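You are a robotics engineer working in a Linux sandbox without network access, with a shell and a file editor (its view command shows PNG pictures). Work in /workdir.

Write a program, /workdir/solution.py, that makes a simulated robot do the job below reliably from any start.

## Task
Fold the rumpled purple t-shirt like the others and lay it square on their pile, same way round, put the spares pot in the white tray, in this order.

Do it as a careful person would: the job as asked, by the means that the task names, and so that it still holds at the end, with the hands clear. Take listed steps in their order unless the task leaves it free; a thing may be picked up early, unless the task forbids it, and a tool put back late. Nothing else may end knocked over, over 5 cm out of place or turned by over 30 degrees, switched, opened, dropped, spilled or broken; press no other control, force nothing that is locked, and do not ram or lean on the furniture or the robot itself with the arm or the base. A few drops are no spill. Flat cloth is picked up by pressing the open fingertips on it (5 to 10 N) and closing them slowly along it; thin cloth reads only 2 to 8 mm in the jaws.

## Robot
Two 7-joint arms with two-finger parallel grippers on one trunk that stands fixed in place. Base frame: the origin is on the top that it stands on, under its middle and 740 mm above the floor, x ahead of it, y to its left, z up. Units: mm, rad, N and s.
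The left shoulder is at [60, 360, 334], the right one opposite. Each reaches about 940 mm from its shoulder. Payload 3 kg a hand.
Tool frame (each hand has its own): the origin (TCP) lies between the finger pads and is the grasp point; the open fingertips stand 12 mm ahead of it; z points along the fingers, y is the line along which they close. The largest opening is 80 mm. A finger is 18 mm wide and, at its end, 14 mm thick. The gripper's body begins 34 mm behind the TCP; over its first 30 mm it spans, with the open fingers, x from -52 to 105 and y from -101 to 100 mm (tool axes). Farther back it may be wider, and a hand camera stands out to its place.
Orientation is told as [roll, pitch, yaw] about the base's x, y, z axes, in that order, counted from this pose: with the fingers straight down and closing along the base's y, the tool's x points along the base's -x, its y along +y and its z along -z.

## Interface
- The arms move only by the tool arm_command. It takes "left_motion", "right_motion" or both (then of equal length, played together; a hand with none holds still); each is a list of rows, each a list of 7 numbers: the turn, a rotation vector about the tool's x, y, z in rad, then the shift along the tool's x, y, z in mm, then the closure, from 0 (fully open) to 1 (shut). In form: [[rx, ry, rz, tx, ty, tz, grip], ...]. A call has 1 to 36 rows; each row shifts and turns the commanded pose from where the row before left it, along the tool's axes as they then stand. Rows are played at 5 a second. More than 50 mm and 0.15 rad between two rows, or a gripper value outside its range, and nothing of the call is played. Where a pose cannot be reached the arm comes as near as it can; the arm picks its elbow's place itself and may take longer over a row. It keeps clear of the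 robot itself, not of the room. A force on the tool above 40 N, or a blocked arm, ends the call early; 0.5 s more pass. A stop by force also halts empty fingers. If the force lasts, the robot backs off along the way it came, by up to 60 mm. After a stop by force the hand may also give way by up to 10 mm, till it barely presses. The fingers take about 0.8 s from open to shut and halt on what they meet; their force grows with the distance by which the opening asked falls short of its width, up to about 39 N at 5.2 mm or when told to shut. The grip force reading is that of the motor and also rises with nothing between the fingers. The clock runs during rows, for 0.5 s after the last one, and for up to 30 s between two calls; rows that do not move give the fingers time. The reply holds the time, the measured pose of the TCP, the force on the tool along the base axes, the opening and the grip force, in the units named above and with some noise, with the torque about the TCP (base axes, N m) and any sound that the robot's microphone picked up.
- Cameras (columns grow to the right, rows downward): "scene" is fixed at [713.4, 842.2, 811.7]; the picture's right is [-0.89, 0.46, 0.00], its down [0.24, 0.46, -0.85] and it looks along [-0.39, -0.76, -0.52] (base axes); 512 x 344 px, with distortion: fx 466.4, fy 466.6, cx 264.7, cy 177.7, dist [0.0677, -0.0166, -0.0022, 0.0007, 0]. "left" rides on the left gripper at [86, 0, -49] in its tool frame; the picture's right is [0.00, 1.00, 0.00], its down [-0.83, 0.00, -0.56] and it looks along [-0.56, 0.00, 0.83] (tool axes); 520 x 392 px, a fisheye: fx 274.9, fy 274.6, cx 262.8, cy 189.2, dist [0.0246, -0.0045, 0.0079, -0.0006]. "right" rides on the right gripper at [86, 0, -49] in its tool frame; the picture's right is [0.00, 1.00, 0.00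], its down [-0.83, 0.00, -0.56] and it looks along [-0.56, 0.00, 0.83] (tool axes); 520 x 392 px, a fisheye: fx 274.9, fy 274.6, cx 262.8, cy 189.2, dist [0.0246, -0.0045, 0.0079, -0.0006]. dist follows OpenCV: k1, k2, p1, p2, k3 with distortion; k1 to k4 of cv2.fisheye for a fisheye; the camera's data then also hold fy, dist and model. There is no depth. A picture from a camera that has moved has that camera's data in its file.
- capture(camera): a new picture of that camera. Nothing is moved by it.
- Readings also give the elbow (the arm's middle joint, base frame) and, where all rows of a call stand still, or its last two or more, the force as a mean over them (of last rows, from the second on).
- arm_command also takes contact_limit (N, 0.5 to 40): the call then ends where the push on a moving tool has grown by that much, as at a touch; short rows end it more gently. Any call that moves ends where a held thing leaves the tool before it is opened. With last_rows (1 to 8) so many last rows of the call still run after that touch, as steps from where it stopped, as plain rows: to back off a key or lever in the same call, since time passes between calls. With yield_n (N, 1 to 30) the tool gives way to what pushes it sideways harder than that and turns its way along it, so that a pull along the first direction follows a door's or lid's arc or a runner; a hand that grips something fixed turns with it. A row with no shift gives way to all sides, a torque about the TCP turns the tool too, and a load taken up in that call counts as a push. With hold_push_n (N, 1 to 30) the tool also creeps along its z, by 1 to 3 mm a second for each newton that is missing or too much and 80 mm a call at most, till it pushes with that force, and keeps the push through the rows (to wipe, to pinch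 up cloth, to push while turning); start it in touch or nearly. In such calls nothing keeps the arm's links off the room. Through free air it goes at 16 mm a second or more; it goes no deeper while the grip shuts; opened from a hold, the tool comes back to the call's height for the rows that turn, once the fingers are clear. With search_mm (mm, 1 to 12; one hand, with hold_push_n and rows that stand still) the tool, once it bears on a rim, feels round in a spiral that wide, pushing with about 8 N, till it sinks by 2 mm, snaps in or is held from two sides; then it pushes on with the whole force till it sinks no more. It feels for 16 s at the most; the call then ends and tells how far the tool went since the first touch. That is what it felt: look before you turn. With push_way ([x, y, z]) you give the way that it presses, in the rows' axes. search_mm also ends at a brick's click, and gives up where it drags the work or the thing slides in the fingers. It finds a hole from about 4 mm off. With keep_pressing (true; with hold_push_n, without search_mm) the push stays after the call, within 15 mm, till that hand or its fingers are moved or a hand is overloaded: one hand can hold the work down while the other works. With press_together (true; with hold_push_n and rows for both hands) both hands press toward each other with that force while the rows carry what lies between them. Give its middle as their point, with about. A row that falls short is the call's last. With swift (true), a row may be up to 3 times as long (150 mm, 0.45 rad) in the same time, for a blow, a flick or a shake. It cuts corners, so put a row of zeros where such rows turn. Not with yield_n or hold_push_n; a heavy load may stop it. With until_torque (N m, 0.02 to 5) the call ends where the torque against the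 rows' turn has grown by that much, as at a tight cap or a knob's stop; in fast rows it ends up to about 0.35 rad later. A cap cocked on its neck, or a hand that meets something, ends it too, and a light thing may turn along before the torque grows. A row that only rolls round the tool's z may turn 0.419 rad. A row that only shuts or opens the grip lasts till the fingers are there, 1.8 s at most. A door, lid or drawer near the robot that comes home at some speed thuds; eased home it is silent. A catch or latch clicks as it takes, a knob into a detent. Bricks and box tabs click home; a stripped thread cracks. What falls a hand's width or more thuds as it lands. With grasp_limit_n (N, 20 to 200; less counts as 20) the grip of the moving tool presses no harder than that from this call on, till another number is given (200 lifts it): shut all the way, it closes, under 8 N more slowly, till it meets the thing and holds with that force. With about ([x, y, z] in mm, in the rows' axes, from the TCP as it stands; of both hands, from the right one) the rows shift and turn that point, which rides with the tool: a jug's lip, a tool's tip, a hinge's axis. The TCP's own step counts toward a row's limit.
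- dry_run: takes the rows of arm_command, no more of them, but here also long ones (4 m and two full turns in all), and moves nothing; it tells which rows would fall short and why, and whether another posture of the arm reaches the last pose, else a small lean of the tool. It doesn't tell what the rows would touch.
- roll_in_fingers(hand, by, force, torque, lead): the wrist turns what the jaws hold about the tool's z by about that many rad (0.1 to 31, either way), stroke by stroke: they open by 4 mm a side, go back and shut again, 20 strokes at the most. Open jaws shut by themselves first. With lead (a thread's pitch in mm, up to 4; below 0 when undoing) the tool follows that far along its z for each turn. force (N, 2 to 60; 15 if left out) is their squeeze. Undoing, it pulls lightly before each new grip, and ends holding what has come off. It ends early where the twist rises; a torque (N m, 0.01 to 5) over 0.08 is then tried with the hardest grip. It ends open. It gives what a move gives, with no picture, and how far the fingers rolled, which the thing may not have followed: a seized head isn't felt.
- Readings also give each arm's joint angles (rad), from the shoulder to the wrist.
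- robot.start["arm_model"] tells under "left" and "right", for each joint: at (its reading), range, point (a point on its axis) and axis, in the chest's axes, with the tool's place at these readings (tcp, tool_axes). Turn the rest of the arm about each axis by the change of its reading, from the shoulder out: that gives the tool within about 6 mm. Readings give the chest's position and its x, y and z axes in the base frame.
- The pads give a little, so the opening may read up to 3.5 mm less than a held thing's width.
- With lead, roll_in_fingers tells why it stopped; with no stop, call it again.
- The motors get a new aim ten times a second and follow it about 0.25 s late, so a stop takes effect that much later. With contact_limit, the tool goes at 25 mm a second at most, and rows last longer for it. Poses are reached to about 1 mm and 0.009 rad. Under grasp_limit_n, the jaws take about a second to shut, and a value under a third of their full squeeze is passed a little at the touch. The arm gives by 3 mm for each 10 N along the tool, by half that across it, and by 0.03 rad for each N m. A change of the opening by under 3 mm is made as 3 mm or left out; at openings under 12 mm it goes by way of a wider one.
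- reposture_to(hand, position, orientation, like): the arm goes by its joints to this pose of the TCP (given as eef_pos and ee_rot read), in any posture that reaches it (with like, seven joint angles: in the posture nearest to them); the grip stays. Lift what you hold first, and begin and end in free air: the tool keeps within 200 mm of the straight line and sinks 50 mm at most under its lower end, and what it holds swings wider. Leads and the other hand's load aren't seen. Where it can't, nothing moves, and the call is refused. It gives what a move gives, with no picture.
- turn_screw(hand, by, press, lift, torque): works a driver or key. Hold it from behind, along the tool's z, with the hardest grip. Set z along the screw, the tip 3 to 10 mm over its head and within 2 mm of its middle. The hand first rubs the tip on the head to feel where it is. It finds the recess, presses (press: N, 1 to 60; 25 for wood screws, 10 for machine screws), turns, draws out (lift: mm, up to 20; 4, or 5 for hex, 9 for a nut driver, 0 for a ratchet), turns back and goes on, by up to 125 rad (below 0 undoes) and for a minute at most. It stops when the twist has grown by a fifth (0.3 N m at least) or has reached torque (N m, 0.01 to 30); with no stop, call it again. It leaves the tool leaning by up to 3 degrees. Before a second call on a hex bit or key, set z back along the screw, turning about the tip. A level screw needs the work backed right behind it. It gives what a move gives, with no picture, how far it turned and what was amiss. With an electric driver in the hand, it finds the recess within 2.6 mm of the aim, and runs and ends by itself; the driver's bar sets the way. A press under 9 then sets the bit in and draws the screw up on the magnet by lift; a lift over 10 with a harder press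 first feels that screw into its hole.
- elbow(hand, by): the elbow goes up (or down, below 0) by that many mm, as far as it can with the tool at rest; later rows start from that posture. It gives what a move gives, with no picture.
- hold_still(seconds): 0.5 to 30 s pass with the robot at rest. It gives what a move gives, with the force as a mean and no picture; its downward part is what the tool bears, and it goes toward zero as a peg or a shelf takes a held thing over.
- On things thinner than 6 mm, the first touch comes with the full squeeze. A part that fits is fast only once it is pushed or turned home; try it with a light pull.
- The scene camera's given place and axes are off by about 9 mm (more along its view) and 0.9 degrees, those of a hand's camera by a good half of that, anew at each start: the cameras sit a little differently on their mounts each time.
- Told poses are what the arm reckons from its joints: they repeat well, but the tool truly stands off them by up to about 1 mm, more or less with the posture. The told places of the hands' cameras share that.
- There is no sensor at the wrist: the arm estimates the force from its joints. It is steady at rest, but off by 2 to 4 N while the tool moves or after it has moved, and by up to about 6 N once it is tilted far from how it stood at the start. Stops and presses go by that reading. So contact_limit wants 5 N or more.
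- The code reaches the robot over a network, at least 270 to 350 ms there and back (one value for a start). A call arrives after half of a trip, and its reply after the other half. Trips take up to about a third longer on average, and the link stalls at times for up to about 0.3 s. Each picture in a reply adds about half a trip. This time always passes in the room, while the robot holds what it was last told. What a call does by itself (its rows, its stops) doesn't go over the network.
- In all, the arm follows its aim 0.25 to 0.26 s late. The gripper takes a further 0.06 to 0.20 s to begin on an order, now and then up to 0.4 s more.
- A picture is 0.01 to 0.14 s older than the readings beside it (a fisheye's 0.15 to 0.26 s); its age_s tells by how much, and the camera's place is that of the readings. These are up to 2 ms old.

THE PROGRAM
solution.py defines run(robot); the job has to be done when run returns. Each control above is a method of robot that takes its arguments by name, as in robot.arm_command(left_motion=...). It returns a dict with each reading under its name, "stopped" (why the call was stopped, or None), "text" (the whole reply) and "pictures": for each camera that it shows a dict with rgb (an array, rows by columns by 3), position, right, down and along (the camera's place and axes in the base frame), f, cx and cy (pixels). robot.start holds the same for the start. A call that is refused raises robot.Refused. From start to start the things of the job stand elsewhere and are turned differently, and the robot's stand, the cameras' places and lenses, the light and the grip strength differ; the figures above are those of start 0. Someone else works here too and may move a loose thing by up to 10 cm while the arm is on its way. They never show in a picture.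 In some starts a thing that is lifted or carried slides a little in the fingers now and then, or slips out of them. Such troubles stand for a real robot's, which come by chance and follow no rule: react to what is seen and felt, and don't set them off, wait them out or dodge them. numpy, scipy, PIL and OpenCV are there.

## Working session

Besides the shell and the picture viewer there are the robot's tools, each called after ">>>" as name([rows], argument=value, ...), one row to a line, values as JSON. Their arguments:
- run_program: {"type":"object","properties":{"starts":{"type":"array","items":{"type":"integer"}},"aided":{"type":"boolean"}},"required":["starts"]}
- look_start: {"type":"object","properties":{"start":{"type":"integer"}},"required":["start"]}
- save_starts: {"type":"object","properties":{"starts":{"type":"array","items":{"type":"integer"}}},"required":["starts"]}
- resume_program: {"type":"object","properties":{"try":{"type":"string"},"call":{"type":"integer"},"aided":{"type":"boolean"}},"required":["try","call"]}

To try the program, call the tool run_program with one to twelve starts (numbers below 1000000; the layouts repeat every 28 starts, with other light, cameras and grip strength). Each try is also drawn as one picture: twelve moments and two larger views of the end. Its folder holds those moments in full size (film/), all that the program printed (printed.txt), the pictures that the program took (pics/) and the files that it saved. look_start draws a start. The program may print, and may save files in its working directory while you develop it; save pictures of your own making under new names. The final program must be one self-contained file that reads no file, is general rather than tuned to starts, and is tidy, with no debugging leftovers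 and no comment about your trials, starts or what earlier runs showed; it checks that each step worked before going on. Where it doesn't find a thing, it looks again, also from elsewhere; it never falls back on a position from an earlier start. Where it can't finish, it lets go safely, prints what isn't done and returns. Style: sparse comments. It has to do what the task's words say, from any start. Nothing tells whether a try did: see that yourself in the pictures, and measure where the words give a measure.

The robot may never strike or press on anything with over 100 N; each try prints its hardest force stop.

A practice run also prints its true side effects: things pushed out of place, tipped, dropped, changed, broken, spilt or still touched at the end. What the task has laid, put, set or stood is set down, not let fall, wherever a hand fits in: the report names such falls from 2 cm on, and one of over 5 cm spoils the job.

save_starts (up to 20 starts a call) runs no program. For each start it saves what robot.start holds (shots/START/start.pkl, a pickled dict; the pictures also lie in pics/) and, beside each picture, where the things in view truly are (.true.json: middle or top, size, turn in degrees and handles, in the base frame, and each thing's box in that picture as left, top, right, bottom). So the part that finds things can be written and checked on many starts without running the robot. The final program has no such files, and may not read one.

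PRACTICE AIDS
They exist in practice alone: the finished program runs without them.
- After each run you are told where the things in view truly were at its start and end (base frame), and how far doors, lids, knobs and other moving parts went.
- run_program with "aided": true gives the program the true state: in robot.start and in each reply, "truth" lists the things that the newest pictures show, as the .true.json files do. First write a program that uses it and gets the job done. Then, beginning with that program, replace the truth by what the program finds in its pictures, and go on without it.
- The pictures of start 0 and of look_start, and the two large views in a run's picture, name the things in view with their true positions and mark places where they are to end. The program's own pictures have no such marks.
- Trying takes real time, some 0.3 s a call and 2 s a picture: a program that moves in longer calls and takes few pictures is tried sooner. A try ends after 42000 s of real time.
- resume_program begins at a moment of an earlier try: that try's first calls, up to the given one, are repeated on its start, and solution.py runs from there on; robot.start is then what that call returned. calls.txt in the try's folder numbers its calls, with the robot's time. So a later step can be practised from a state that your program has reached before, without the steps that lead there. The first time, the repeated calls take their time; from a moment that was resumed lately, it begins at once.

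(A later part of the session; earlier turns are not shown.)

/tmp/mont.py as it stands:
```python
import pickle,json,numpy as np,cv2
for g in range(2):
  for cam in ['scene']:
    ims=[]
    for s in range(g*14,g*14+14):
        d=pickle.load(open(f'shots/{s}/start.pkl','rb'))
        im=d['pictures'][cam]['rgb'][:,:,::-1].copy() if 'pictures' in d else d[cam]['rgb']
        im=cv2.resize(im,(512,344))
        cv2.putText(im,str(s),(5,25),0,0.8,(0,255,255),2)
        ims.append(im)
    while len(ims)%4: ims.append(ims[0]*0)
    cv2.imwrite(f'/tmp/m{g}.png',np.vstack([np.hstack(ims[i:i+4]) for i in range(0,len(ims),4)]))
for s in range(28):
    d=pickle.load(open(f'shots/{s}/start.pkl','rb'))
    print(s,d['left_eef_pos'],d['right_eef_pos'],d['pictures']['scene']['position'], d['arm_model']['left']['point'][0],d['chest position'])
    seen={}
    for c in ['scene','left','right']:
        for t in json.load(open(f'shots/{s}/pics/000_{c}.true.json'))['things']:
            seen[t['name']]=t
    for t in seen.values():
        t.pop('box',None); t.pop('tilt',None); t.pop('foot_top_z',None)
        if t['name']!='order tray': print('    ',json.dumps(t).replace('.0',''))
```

```bash
cd /workdir; ls runs/047_start62/pics | head -40; sed -n 70,95p runs/047_start62/log.txt | cut -c1-220; cat dev/mont.py; cat dev/mktail.py; sed -n 1,60p dev/vz.py
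```

```text
000_left.json
000_left.png
000_right.json
000_right.png
000_scene.json
000_scene.png
002_left.json
002_left.png
003_right.json
003_right.png
006_left.json
006_left.png
007_right.json
007_right.png
009_left.json
009_left.png
010_right.json
010_right.png
013_left.json
013_left.png
014_right.json
014_right.png
017_left.json
017_left.png
022_left.json
022_left.png
025_left.json
025_left.png
032_right.json
032_right.png
034_right.json
034_right.png
043_left.json
043_left.png
058_left.json
058_left.png
062_left.json
062_left.png
067_left.json
067_left.png
STEP fold_far_side
  l settle t=102.6 [400.8, 147.7, 341.3] q [0.5, -0.1, -0.1, 2.1, 0.2, 1.7, 0.4] dev 0.1 None
  l n=1 t=103.9 [400.9, 147.8, 341.3] off [0.0, -0.2, 0.01] w 47.6 F [-0.2, 2.4, -1.4] q [0.5, -0.1, -0.1, 2.1, 0.2, 1.7, 0.4]
   look left []
shirt neck [366.85, 359.09] hem [481.0, -55.0] diag 429.54 axis 86.6 near v [-91, -97, -95, -87, -82, -87, -88]
  l n=15 t=108.5 [596.9, 325.1, -0.5] off [-0.1, 0.1, -0.5] w 79.6 F [-0.3, 2.4, -2.7] q [-0.2, 1.0, -0.0, 1.5, 0.7, 1.6, 0.4]
  r n=15 t=108.5 [471.0, -43.7, 89.7] off [0.0, 0.02, -0.3] w 29.6 F [-0.7, -2.2, 1.3] q [0.5, 0.4, 0.1, 2.3, -0.1, 0.5, -0.8]
  l n=4 t=110.2 [567.0, 274.9, -125.4] off [1.0, -0.1, 0.29] w 79.6 F [-2.6, 0.4, -1.6] q [-0.2, 1.3, 0.1, 1.4, 0.9, 1.5, 0.4]
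   look left []
tip [476.0, 265.0, -130.69] [476.0, 218.91, -126.73]
  l n=7 t=114.1 [473.6, 217.2, -127.4] off [-0.28, 0.41, -0.67] w 0.0 F [-1.0, 3.0, -2.4] q [-0.2, 1.5, 0.1, 1.3, 0.7, 1.8, 0.3]
  l n=4 t=116.4 [525.3, 268.8, -126.9] off [-0.2, 0.39, -0.17] w 79.9 F [-3.1, 1.5, -2.4] q [-0.2, 1.4, 0.1, 1.3, 0.8, 1.7, 0.3]
  l n=2 t=117.6 [565.6, 275.8, -126.5] off [-0.4, 0.8, -0.81] w 79.9 F [-2.0, 0.7, -2.6] q [-0.2, 1.3, 0.1, 1.4, 0.9, 1.5, 0.4]
   look left []
tip [476.0, 265.0, -130.69] [476.0, 221.09, -125.9]
  l n=7 t=121.6 [473.5, 218.8, -126.0] off [-0.38, -0.17, -0.1] w 0.0 F [-1.4, 2.0, -1.4] q [-0.1, 1.5, 0.1, 1.3, 0.7, 1.8, 0.3]
  l n=4 t=124.8 [525.3, 269.8, -125.7] off [-0.2, -0.79, 0.2] w 79.6 F [-1.4, 2.1, -1.4] q [-0.3, 1.4, 0.1, 1.3, 0.8, 1.7, 0.3]
  l n=2 t=126.1 [565.4, 274.5, -125.1] off [-0.6, -0.5, 0.59] w 79.6 F [-2.7, 0.3, -1.9] q [-0.3, 1.3, 0.1, 1.4, 0.9, 1.5, 0.4]
   look left []
tip [476.0, 265.0, -130.69] [476.0, 221.52, -125.87]
  l n=7 t=130.1 [473.8, 218.8, -125.9] off [-0.08, -0.59, -0.03] w 0.0 F [-0.2, 2.9, -2.1] q [-0.1, 1.5, 0.1, 1.3, 0.7, 1.8, 0.3]
  l n=4 t=132.5 [524.9, 270.4, -126.2] off [-0.6, -0.61, -0.33] w 79.9 F [-1.2, 0.5, -2.1] q [-0.3, 1.4, 0.1, 1.3, 0.8, 1.7, 0.3]
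RESULT FAILED folding the shirt on to the pile the hanging sleeve was missed
  l n=6 t=134.2 [529.6, 278.0, -47.6] off [-8.51, -14.45, -120.12] w 47.9 F [-0.5, 1.8, -2.7] q [-0.3, 1.2, 0.1, 1.6, 0.8, 1.7, 0.3]
   TEXT stopped in row 5 (left hand): the force on the tool passed its limit at 68 N (the readings are from after the stop); the commanded pose is now the measured one ['stops so far: 1, the hardest at 68 N', 'stopped in
  l settle t=135.6 [529.4, 276.2, -41.5] q [-0.3, 1.2, 0.1, 1.6, 0.8, 1.7, 0.3] dev 1.36 stopped (left hand): the force on the tool passed its limit at 42 N (the readings are from after the stop); the commanded pose is n
#!/usr/bin/env python3
import sys,glob,cv2,numpy as np,os
# usage: mont.py out cols scale files...
out,cols,sc=sys.argv[1],int(sys.argv[2]),float(sys.argv[3])
ims=[]
for f in sys.argv[4:]:
    im=cv2.imread(f)
    im=cv2.resize(im,None,fx=sc,fy=sc,interpolation=cv2.INTER_CUBIC if sc>1 else cv2.INTER_AREA)
    cv2.putText(im,os.path.basename(f)[:-4],(4,16),0,0.55,(0,255,255),2)
    ims.append(im)
H=max(i.shape[0] for i in ims);W=max(i.shape[1] for i in ims)
ims=[cv2.copyMakeBorder(i,0,H-i.shape[0],0,W-i.shape[1],0) for i in ims]
while len(ims)%cols: ims.append(ims[0]*0)
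cv2.imwrite(out,np.vstack([np.hstack(ims[i:i+cols]) for i in range(0,len(ims),cols)]))
"""mktail.py run_start 'code' : a tail that rebuilds the Job from a try's log and runs code."""
import sys,re
t=open('/workdir/runs/%s/log.txt'%sys.argv[1]).read()
g=re.search(r"survey edge (\S+) pile (\[.*?\]) (\[.*?\]) side (\S+) end (\S+) pot .* mount (.*)",t).groups()
heart=re.findall(r"   pile (\[.*?\])",t)[0]; ax=re.search(r"strip (\[.*?\]) (\S+) hem \S+ \S+ top (\S+)",t)
open('/workdir/dev/tail.py','w').write(f'''

def run(robot):
    job = Job(robot); arms = job.arms
    job.edge, job.pile, job.side, job.end, job.heart = {g[0]}, Frame({g[1]}, {g[2]}), {g[3]}, {g[4]}, np.array({heart})
    arms.mount = {{h: np.array(m) for h, m in {g[5]}.items()}}
    {"job.axis = heading(%s); job.collar = Frame(%s, job.axis).at(%s, 0)"%(ax[2],ax[1],ax[3]) if ax else "pass"}
    for h in HANDS:
        w = arms.width(h); arms.aim[h] = (*arms.aim[h][:2], SHUT if w < 12 else 1 - w / 80)
    log("survey edge", job.edge, "pile", job.pile.origin, job.pile.U, "side", job.side, "end", job.end, "pot", None, "mount", {g[5]})
    def peek(*cams):
        for c in cams:
            r = robot.capture(camera=c)
        log("   PEEK", [(t.get("own_corners"), t.get("neck"), t.get("corners"), t.get("top_z")) for t in r.get("truth") or [] if t["name"] == "purple t-shirt"])
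    job.peek = peek
    try:
{chr(10).join("        "+l for l in sys.argv[2].split(chr(10)))}
    except Exception:
        import traceback
        log(traceback.format_exc()[-900:])
''')
import json,cv2,numpy as np,sys,os
exec(open('/workdir/dev/cam.py').read())
def load(f):
    f=f[:-4] if f.endswith('.png') else f
    p=json.load(open(f+'.json')); p['rgb']=cv2.imread(f+'.png')[:,:,::-1].copy(); return p
def ortho(pic,z=5,x0=0,x1=560,y0=-300,y1=600,s=1.0,grid=True):
    X,Y=np.meshgrid(np.arange(x0,x1,1/s),np.arange(y0,y1,1/s),indexing='ij')
    uv=project(pic,np.stack([X,Y,X*0+z],-1)).astype(np.float32)
    im=cv2.remap(pic['rgb'][:,:,::-1].copy(),uv[...,0],uv[...,1],cv2.INTER_CUBIC)
    if grid:
        ov=im.copy()
        for x in range(int(np.ceil(x0/50))*50,x1,50):
            cv2.line(ov,(0,int((x-x0)*s)),(im.shape[1],int((x-x0)*s)),(0,255,0),1)
        for y in range(int(np.ceil(y0/50))*50,y1,50):
            cv2.line(ov,(int((y-y0)*s),0),(int((y-y0)*s),im.shape[0]),(0,255,0),1)
        im=cv2.addWeighted(im,0.8,ov,0.2,0)
        for x in range(int(np.ceil(x0/100))*100,x1,100): cv2.putText(im,str(x),(0,int((x-x0)*s)+4),0,0.4,(0,0,200),1)
        for y in range(int(np.ceil(y0/100))*100,y1,100): cv2.putText(im,str(y),(int((y-y0)*s)-12,im.shape[0]-4),0,0.4,(0,0,200),1)
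    return im
def tile(ims,cols):
    H=max(i.shape[0] for i in ims);W=max(i.shape[1] for i in ims)
    ims=[cv2.copyMakeBorder(i,0,H-i.shape[0],0,W-i.shape[1],0) for i in ims]
    while len(ims)%cols: ims.append(ims[0]*0)
    return np.vstack([np.hstack(ims[i:i+cols]) for i in range(0,len(ims),cols)])
if __name__=='__main__':
    out,cols,z,x0,x1,y0,y1,s=sys.argv[1:9]
    ims=[]
    for f in sys.argv[9:]:
        im=ortho(load(f),float(z),int(x0),int(x1),int(y0),int(y1),float(s))
        cv2.putText(im,os.path.basename(f)[:-4],(30,16),0,0.55,(0,255,255),2); ims.append(im)
    cv2.imwrite(out,tile(ims,int(cols)))
```

```bash
cd /workdir; python3 dev/mont.py /tmp/m.png 3 1 runs/047_start62/pics/062_left.png runs/047_start60/pics/062_left.png runs/047_start56/pics/06*_left.png runs/047_start62/pics/058_left.png runs/047_start60/pics/058_left.png; ls runs/047_start56/pics | grep -E "0[56]"
```

```text
006_left.json
006_left.png
058_left.json
058_left.png
062_left.json
062_left.png[ WARN:0@0.011] global loadsave.cpp:275 findDecoder imread_('runs/047_start60/pics/062_left.png'): can't open/read file: check file path/integrity
Traceback (most recent call last):
  File "/workdir/dev/mont.py", line 8, in <module>
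    im=cv2.resize(im,None,fx=sc,fy=sc,interpolation=cv2.INTER_CUBIC if sc>1 else cv2.INTER_AREA)
cv2.error: OpenCV(4.12.0) /io/opencv/modules/imgproc/src/resize.cpp:4208: error: (-215:Assertion failed) !ssize.empty() in function 'resize'
```

View /tmp/m.png

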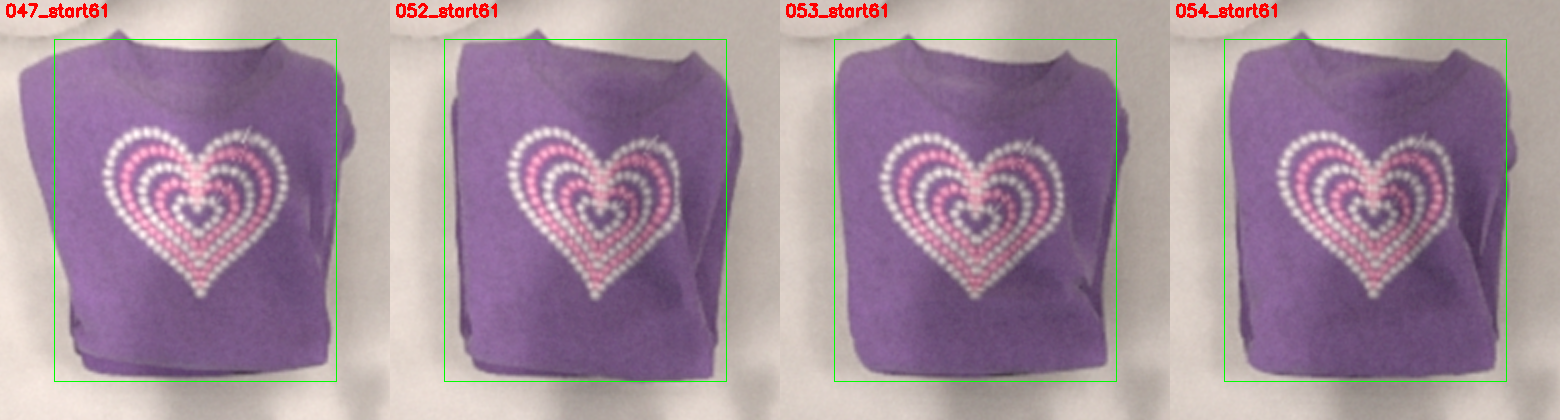

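```bash
cd /workdir; F=""; for s in 62 60 56 59 64 65; do n=$(awk '/STEP fold_far_side/{exit} /look left/{k++} END{print k}' runs/047_start$s/log.txt); F="$F $(ls runs/047_start$s/pics/*_left.png | sed -n "$((n+3))p")"; done; echo $F; python3 dev/mont.py /tmp/m.png 3 1 $F
```

```text
runs/047_start62/pics/062_left.png runs/047_start60/pics/063_left.png runs/047_start56/pics/062_left.png runs/047_start59/pics/062_left.png runs/047_start64/pics/062_left.png runs/047_start65/pics/062_left.png
```

View /tmp/m.png

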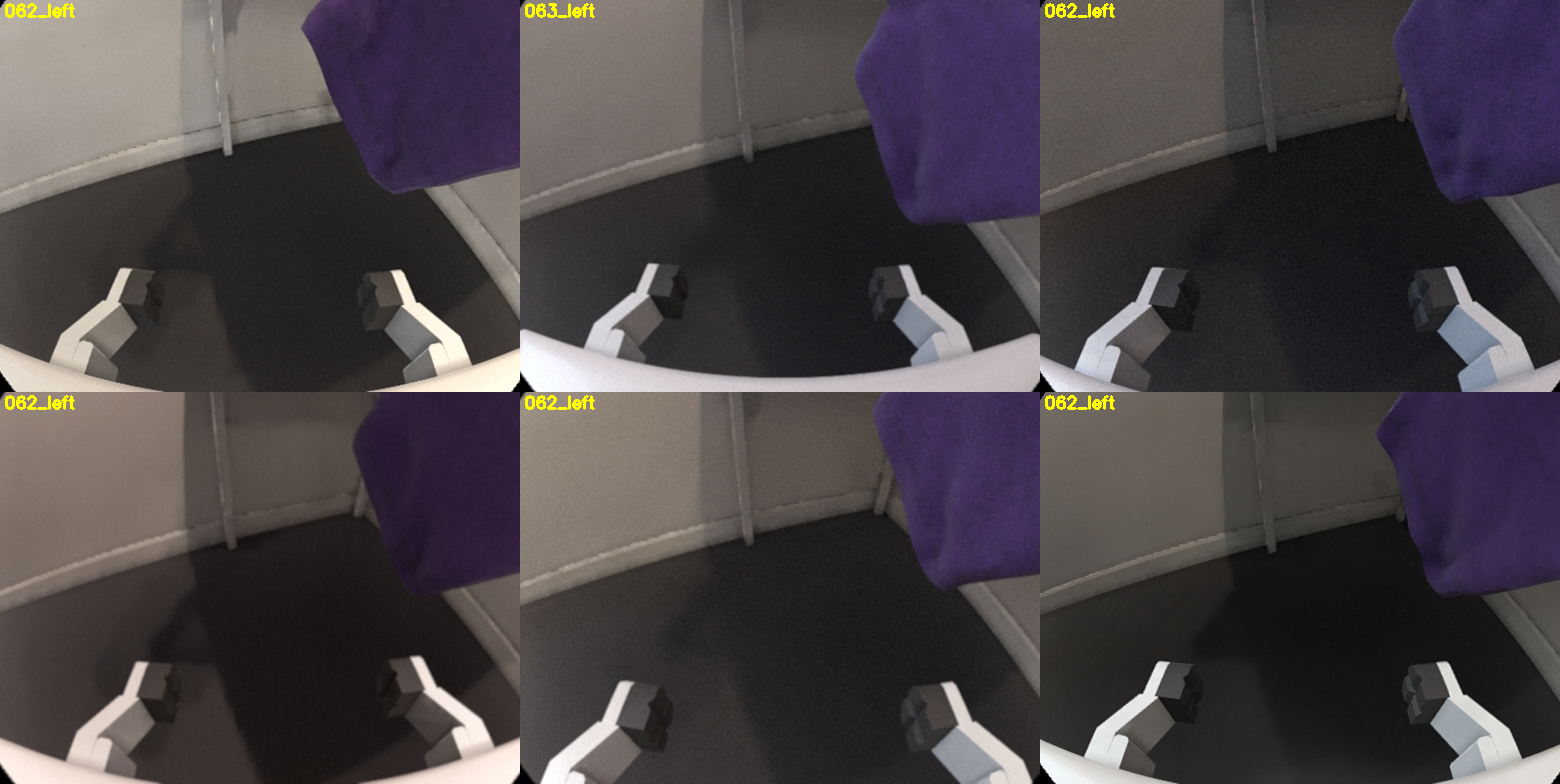

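```bash
cd /workdir; awk '/RESULT FAILED folding/{f=1} f' runs/047_start77/log.txt | cut -c1-330; grep -h -E "^(pot |STEP pot|placed)" runs/047*/log.txt | cut -c1-150
```

```text
RESULT FAILED folding the shirt on to the pile it does not lie square on the pile
  r n=2 t=222.1 [416.8, -259.0, 362.1] off [-0.08, 0.16, 0.09] w 48.4 F [2.2, 1.4, -3.2] q [0.2, -0.2, 0.0, 2.2, 0.1, 1.7, 0.2]
  r settle t=223.2 [424.0, -259.0, 361.7] q [0.2, -0.2, -0.0, 2.1, 0.1, 1.7, 0.2] dev 0.0 None
  l n=2 t=224.4 [402.1, 484.9, 352.1] off [-0.16, 0.03, 0.09] w 48.4 F [-1.3, 1.1, -1.2] q [-0.2, -0.2, -0.0, 2.2, -0.1, 1.7, -0.2]
  l settle t=225.7 [423.9, 420.5, 360.8] q [-0.2, -0.2, 0.0, 2.2, -0.1, 1.7, -0.1] dev 0.05 None
  r settle t=226.9 [403.1, -259.1, 331.5] q [0.2, -0.2, 0.0, 2.3, 0.1, 1.7, 0.2] dev 0.01 None
   look right []
   tray 0.76 [320.0, -140.0]
  r settle t=229.1 [403.2, -259.1, 331.6] q [0.2, -0.2, 0.0, 2.3, 0.1, 1.7, 0.2] dev 0.01 None
   look right []
  r settle t=231.1 [363.8, -139.5, 241.4] q [0.3, -0.1, 0.2, 2.4, 0.3, 1.4, 0.4] dev 0.16 None
   look right []
   tray 0.78 [324.0, -138.0]
STEP pot [105.55, -213.55] [324.0, -138.0] 59.52 -223.35
  r settle t=234.9 [154.8, -154.9, 118.8] q [0.6, -0.0, 0.4, 2.8, 0.1, 1.2, 0.1] dev 0.44 None
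  r n=1 t=236.3 [155.0, -154.8, 118.9] off [0.33, 0.21, -0.23] w 79.9 F [1.7, 3.0, -0.9] q [0.6, -0.0, 0.4, 2.8, 0.1, 1.2, 0.1]
   look right []
pot [105.55, -213.55] [101.88, -215.34] 50.0 44.0
  r n=2 t=238.1 [125.9, -185.8, 65.1] off [-0.54, 0.27, 0.54] w 79.9 F [2.7, 2.8, -0.1] q [0.6, 0.1, 0.4, 2.9, 0.1, 0.9, 0.1]
   look right []
pot close [151.8, -263.36]
SETBACK the pot is not where it was
  r n=4 t=240.2 [175.4, -127.2, 173.7] off [-0.16, 0.34, 0.01] w 79.9 F [1.0, 2.2, -0.6] q [0.6, -0.1, 0.4, 2.6, 0.1, 1.4, 0.1]
  r settle t=242.7 [403.3, -258.5, 331.8] q [0.2, -0.2, 0.0, 2.3, 0.1, 1.7, 0.2] dev 0.04 None
  r n=1 t=244.8 [402.9, -259.7, 331.4] off [0.0, -0.54, 0.11] w 48.1 F [0.5, 0.4, 0.4] q [0.2, -0.2, 0.0, 2.3, 0.1, 1.7, 0.2]
   look right []
   tray 0.76 [322.0, -144.0]
  r settle t=247.2 [402.9, -259.2, 330.9] q [0.2, -0.2, 0.0, 2.3, 0.1, 1.7, 0.2] dev 0.03 None
   look right []
  r settle t=249.2 [365.7, -144.0, 240.7] q [0.5, -0.1, 0.0, 2.4, 0.3, 1.4, 0.4] dev 0.02 None
   look right []
   tray 0.79 [326.0, -136.0]
STEP pot [148.3, -261.1] [326.0, -136.0] -4.34 -217.27
  r settle t=257.3 [220.1, -235.3, 119.0] q [0.5, -0.1, 0.1, 2.8, 0.2, 1.1, 0.1] dev 0.06 None
  r n=1 t=258.7 [220.0, -235.4, 118.9] off [-0.11, -0.44, -0.23] w 79.9 F [0.6, 3.9, 0.3] q [0.5, -0.1, 0.1, 2.8, 0.2, 1.1, 0.1]
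   look right []
pot [148.3, -261.1] [147.18, -261.47] 20.0 44.0
  r n=2 t=260.5 [183.2, -248.2, 64.7] off [0.12, 0.2, 0.14] w 79.9 F [1.0, 2.3, -1.4] q [0.5, 0.1, 0.1, 2.9, 0.2, 0.9, 0.1]
   look right []
pot close [149.2, -260.47]
  r n=4 t=263.6 [157.0, -257.7, 34.4] off [7.8, 2.77, 9.4] w 79.9 F [2.3, 1.5, 0.5] q [0.5, 0.2, 0.1, 3.0, 0.3, 0.7, 0.0]
   TEXT out of reach ["right hand out of reach, approached as far as the arm can: row 4 (row 4: the arm would meet the robot's body; short by 13.0 mm and 0.0 rad)"]
  r n=3 t=266.5 [157.1, -257.8, 34.4] off [0.1, -0.1, 0.0] w 35.8 F [2.1, 1.4, 0.7] q [0.5, 0.2, 0.1, 3.0, 0.3, 0.7, 0.0]
  r n=16 t=270.5 [326.3, -136.1, 60.4] off [0.3, -0.1, -0.6] w 35.8 F [0.2, 3.4, -0.6] q [0.5, 0.3, 0.0, 2.5, 0.4, 1.0, 0.2]
   look right []
   tray 0.89 [318.0, -136.0]
  r n=6 t=273.2 [325.5, -135.6, 40.3] off [-0.5, 0.4, 13.3] w 35.6 F [1.1, -0.2, -1.0] q [0.5, 0.4, 0.0, 2.5, 0.4, 0.9, 0.2]
   TEXT stopped in row 5 (right hand): the force on the tool changed by as much as was asked; the commanded pose now lies on the row's line, as far along as the tool got ["stopped in row 5 (right hand): the force on the tool changed by as much as was asked; the commanded pose now lies on the row's line, as far along as the tool 
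  r n=1 t=274.2 [326.2, -136.0, 61.5] off [0.2, -0.0, 0.5] w 35.6 F [1.7, 1.5, -1.9] q [0.5, 0.3, 0.0, 2.5, 0.4, 1.0, 0.2]
  r n=16 t=278.2 [157.5, -257.5, 48.9] off [0.5, 0.2, 0.33] w 35.6 F [1.3, 2.5, -0.8] q [0.5, 0.1, 0.1, 3.0, 0.3, 0.8, 0.0]
  r n=6 t=280.0 [157.3, -257.7, 36.0] off [0.3, 0.0, 13.0] w 35.8 F [0.3, 2.6, -1.7] q [0.5, 0.2, 0.1, 3.0, 0.3, 0.7, 0.0]
   TEXT stopped in row 5 (right hand): the force on the tool changed by as much as was asked; the commanded pose now lies on the row's line, as far along as the tool got ["stopped in row 5 (right hand): the force on the tool changed by as much as was asked; the commanded pose now lies on the row's line, as far along as the tool 
  r n=1 t=281.1 [156.9, -257.6, 47.9] off [-0.1, 0.1, -0.67] w 35.8 F [0.9, 4.4, -1.4] q [0.5, 0.1, 0.1, 3.0, 0.3, 0.8, 0.0]
  r settle t=283.4 [402.9, -259.2, 331.7] q [0.2, -0.2, -0.0, 2.3, 0.1, 1.7, 0.2] dev 0.01 None
  r n=1 t=284.6 [403.0, -259.3, 331.3] off [0.1, -0.14, 0.01] w 47.7 F [2.0, 2.8, -2.0] q [0.2, -0.2, -0.0, 2.3, 0.1, 1.7, 0.2]
   look right []
   tray 0.76 [322.0, -144.0]
  r settle t=286.9 [403.0, -259.3, 331.3] q [0.2, -0.2, -0.0, 2.3, 0.1, 1.7, 0.2] dev 0.01 None
   look right []
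  r settle t=288.9 [342.6, -139.2, 391.3] q [0.5, -0.3, 0.0, 2.2, 0.3, 1.7, 0.5] dev 0.01 None
   look right []
  r settle t=291.5 [342.4, -399.8, 391.6] q [-0.1, -0.5, 0.0, 2.3, -0.1, 1.8, -0.1] dev 0.0 None
   look right []
  r settle t=294.4 [423.1, -379.3, 291.5] q [-0.1, -0.1, 0.0, 2.3, -0.0, 1.6, -0.0] dev 0.03 None
   look right []
  r settle t=296.3 [410.3, -448.8, 326.0] q [-0.1, -0.2, -0.0, 2.3, -0.1, 1.6, -0.2] dev 0.2 stopped (right hand): the force on the tool passed its limit at 87 N (the readings are from after the stop); the commanded pose is now the measured one
RESULT FAILED stowing the pot a move ended early (stopped (right hand): the force on the tool passed its limit at 87 N (the readings are from after the stop); the commanded pose is now the measured one)
  l n=2 t=297.6 [438.1, 420.8, 391.5] off [0.22, -0.04, -0.51] w 48.4 F [1.3, 1.0, -3.2] q [-0.2, -0.2, 0.0, 2.1, -0.1, 1.8, -0.1]
  l settle t=298.8 [423.5, 420.8, 361.4] q [-0.2, -0.2, 0.0, 2.2, -0.1, 1.7, -0.1] dev 0.04 None
  r n=2 t=300.0 [423.4, -448.6, 357.2] off [-0.72, 0.54, 0.37] w 47.7 F [1.8, 2.8, -3.0] q [-0.1, -0.2, -0.0, 2.2, -0.1, 1.7, -0.2]
  r settle t=301.8 [423.2, -258.7, 361.3] q [0.2, -0.2, 0.0, 2.1, 0.1, 1.7, 0.2] dev 0.02 None
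STEP pot [48.97, -151.19] [316.0, -346.0] -56.76 -325.63
pot [48.97, -151.19] [40.17, -149.62] 10.0 38.0
pot close [43.79, -149.48]
placed at [315.8, -346.0, 29.1]
STEP pot [313.88, -348.85] [316.0, -346.0] -3.51 0.58
STEP pot [133.63, -146.76] [296.0, -224.0] 82.86 -159.57
pot [133.63, -146.76] [128.6, -144.95] 20.0 38.0
pot close [130.53, -144.1]
placed at [296.3, -224.1, 28.9]
STEP pot [295.93, -226.31] [296.0, -224.0] -2.31 -0.15
STEP pot [61.11, -178.46] [276.0, -146.0] -215.51 -28.03
pot [61.11, -178.46] [50.26, -177.47] 70.0 38.0
pot close [50.71, -176.73]
placed at [276.3, -145.6, 28.8]
STEP pot [276.98, -148.82] [276.0, -146.0] 0.17 2.98
STEP pot [67.1, -195.88] [258.0, -358.0] 247.8 36.32
pot [67.1, -195.88] [62.47, -194.85] 80.0 38.0
pot close [62.64, -191.76]
placed at [257.8, -357.7, 29.0]
STEP pot [255.62, -363.09] [262.0, -354.0] 0.59 -11.09
STEP pot [251.36, -413.29] [132.0, -646.0] 75.79 250.31
pot [251.36, -413.29] [249.42, -411.59] -0.0 38.0
pot close [251.95, -411.72]
placed at [131.6, -645.5, 28.5]
STEP pot [128.61, -645.95] [130.0, -646.0] 0.97 -1.0
STEP pot [168.26, -219.0] [338.0, -260.0] -162.38 -64.23
pot [168.26, -219.0] [165.93, -220.37] 50.0 38.0
pot close [167.59, -218.88]
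placed at [338.3, -260.0, 28.9]
STEP pot [336.36, -264.21] [344.0, -260.0] -8.15 3.1
STEP pot [202.73, -173.74] [340.0, -312.0] 184.44 -62.77
pot [202.73, -173.74] [198.56, -170.89] -0.0 38.0
pot close [157.27, -215.09]
STEP pot [160.95, -217.1] [340.0, -312.0] 163.79 -119.33
pot [160.95, -217.1] [156.19, -217.37] 50.0 38.0
pot close [156.34, -217.34]
placed at [339.5, -311.8, 29.2]
STEP pot [341.41, -312.9] [340.0, -312.0] -1.43 0.88
STEP pot [166.38, -130.59] [312.0, -292.0] 216.84 -15.38
pot [166.38, -130.59] [165.73, -130.73] -0.0 38.0
pot close [168.78, -130.84]
placed at [312.2, -292.2, 29.1]
STEP pot [307.97, -293.61] [314.0, -294.0] 4.02 -4.51
STEP pot [97.38, -211.48] [232.0, -284.0] 77.17 -132.01
pot [97.38, -211.48] [93.03, -212.54] 50.0 44.0
pot close [94.76, -210.54]
placed at [232.5, -284.1, 30.2]
STEP pot [228.91, -284.42] [228.0, -284.0] -0.45 0.9
STEP pot [106.32, -170.47] [348.0, -180.0] 34.74 -239.36
pot [106.32, -170.47] [104.59, -170.29] 30.0 38.0
pot close [107.22, -168.58]
placed at [348.1, -179.3, 29.1]
STEP pot [346.34, -181.91] [340.0, -180.0] -2.56 6.11
STEP pot [109.78, -582.21] [286.0, -550.0] 11.38 -178.78
pot [109.78, -582.21] [110.66, -581.6] -20.0 38.0
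pot close [114.13, -582.04]
placed at [286.4, -550.3, 28.5]
STEP pot [280.89, -549.77] [286.0, -550.0] 1.46 -4.9
STEP pot [105.55, -213.55] [324.0, -138.0] 59.52 -223.35
pot [105.55, -213.55] [101.88, -215.34] 50.0 44.0
pot close [151.8, -263.36]
STEP pot [148.3, -261.1] [326.0, -136.0] -4.34 -217.27
pot [148.3, -261.1] [147.18, -261.47] 20.0 44.0
pot close [149.2, -260.47]
```

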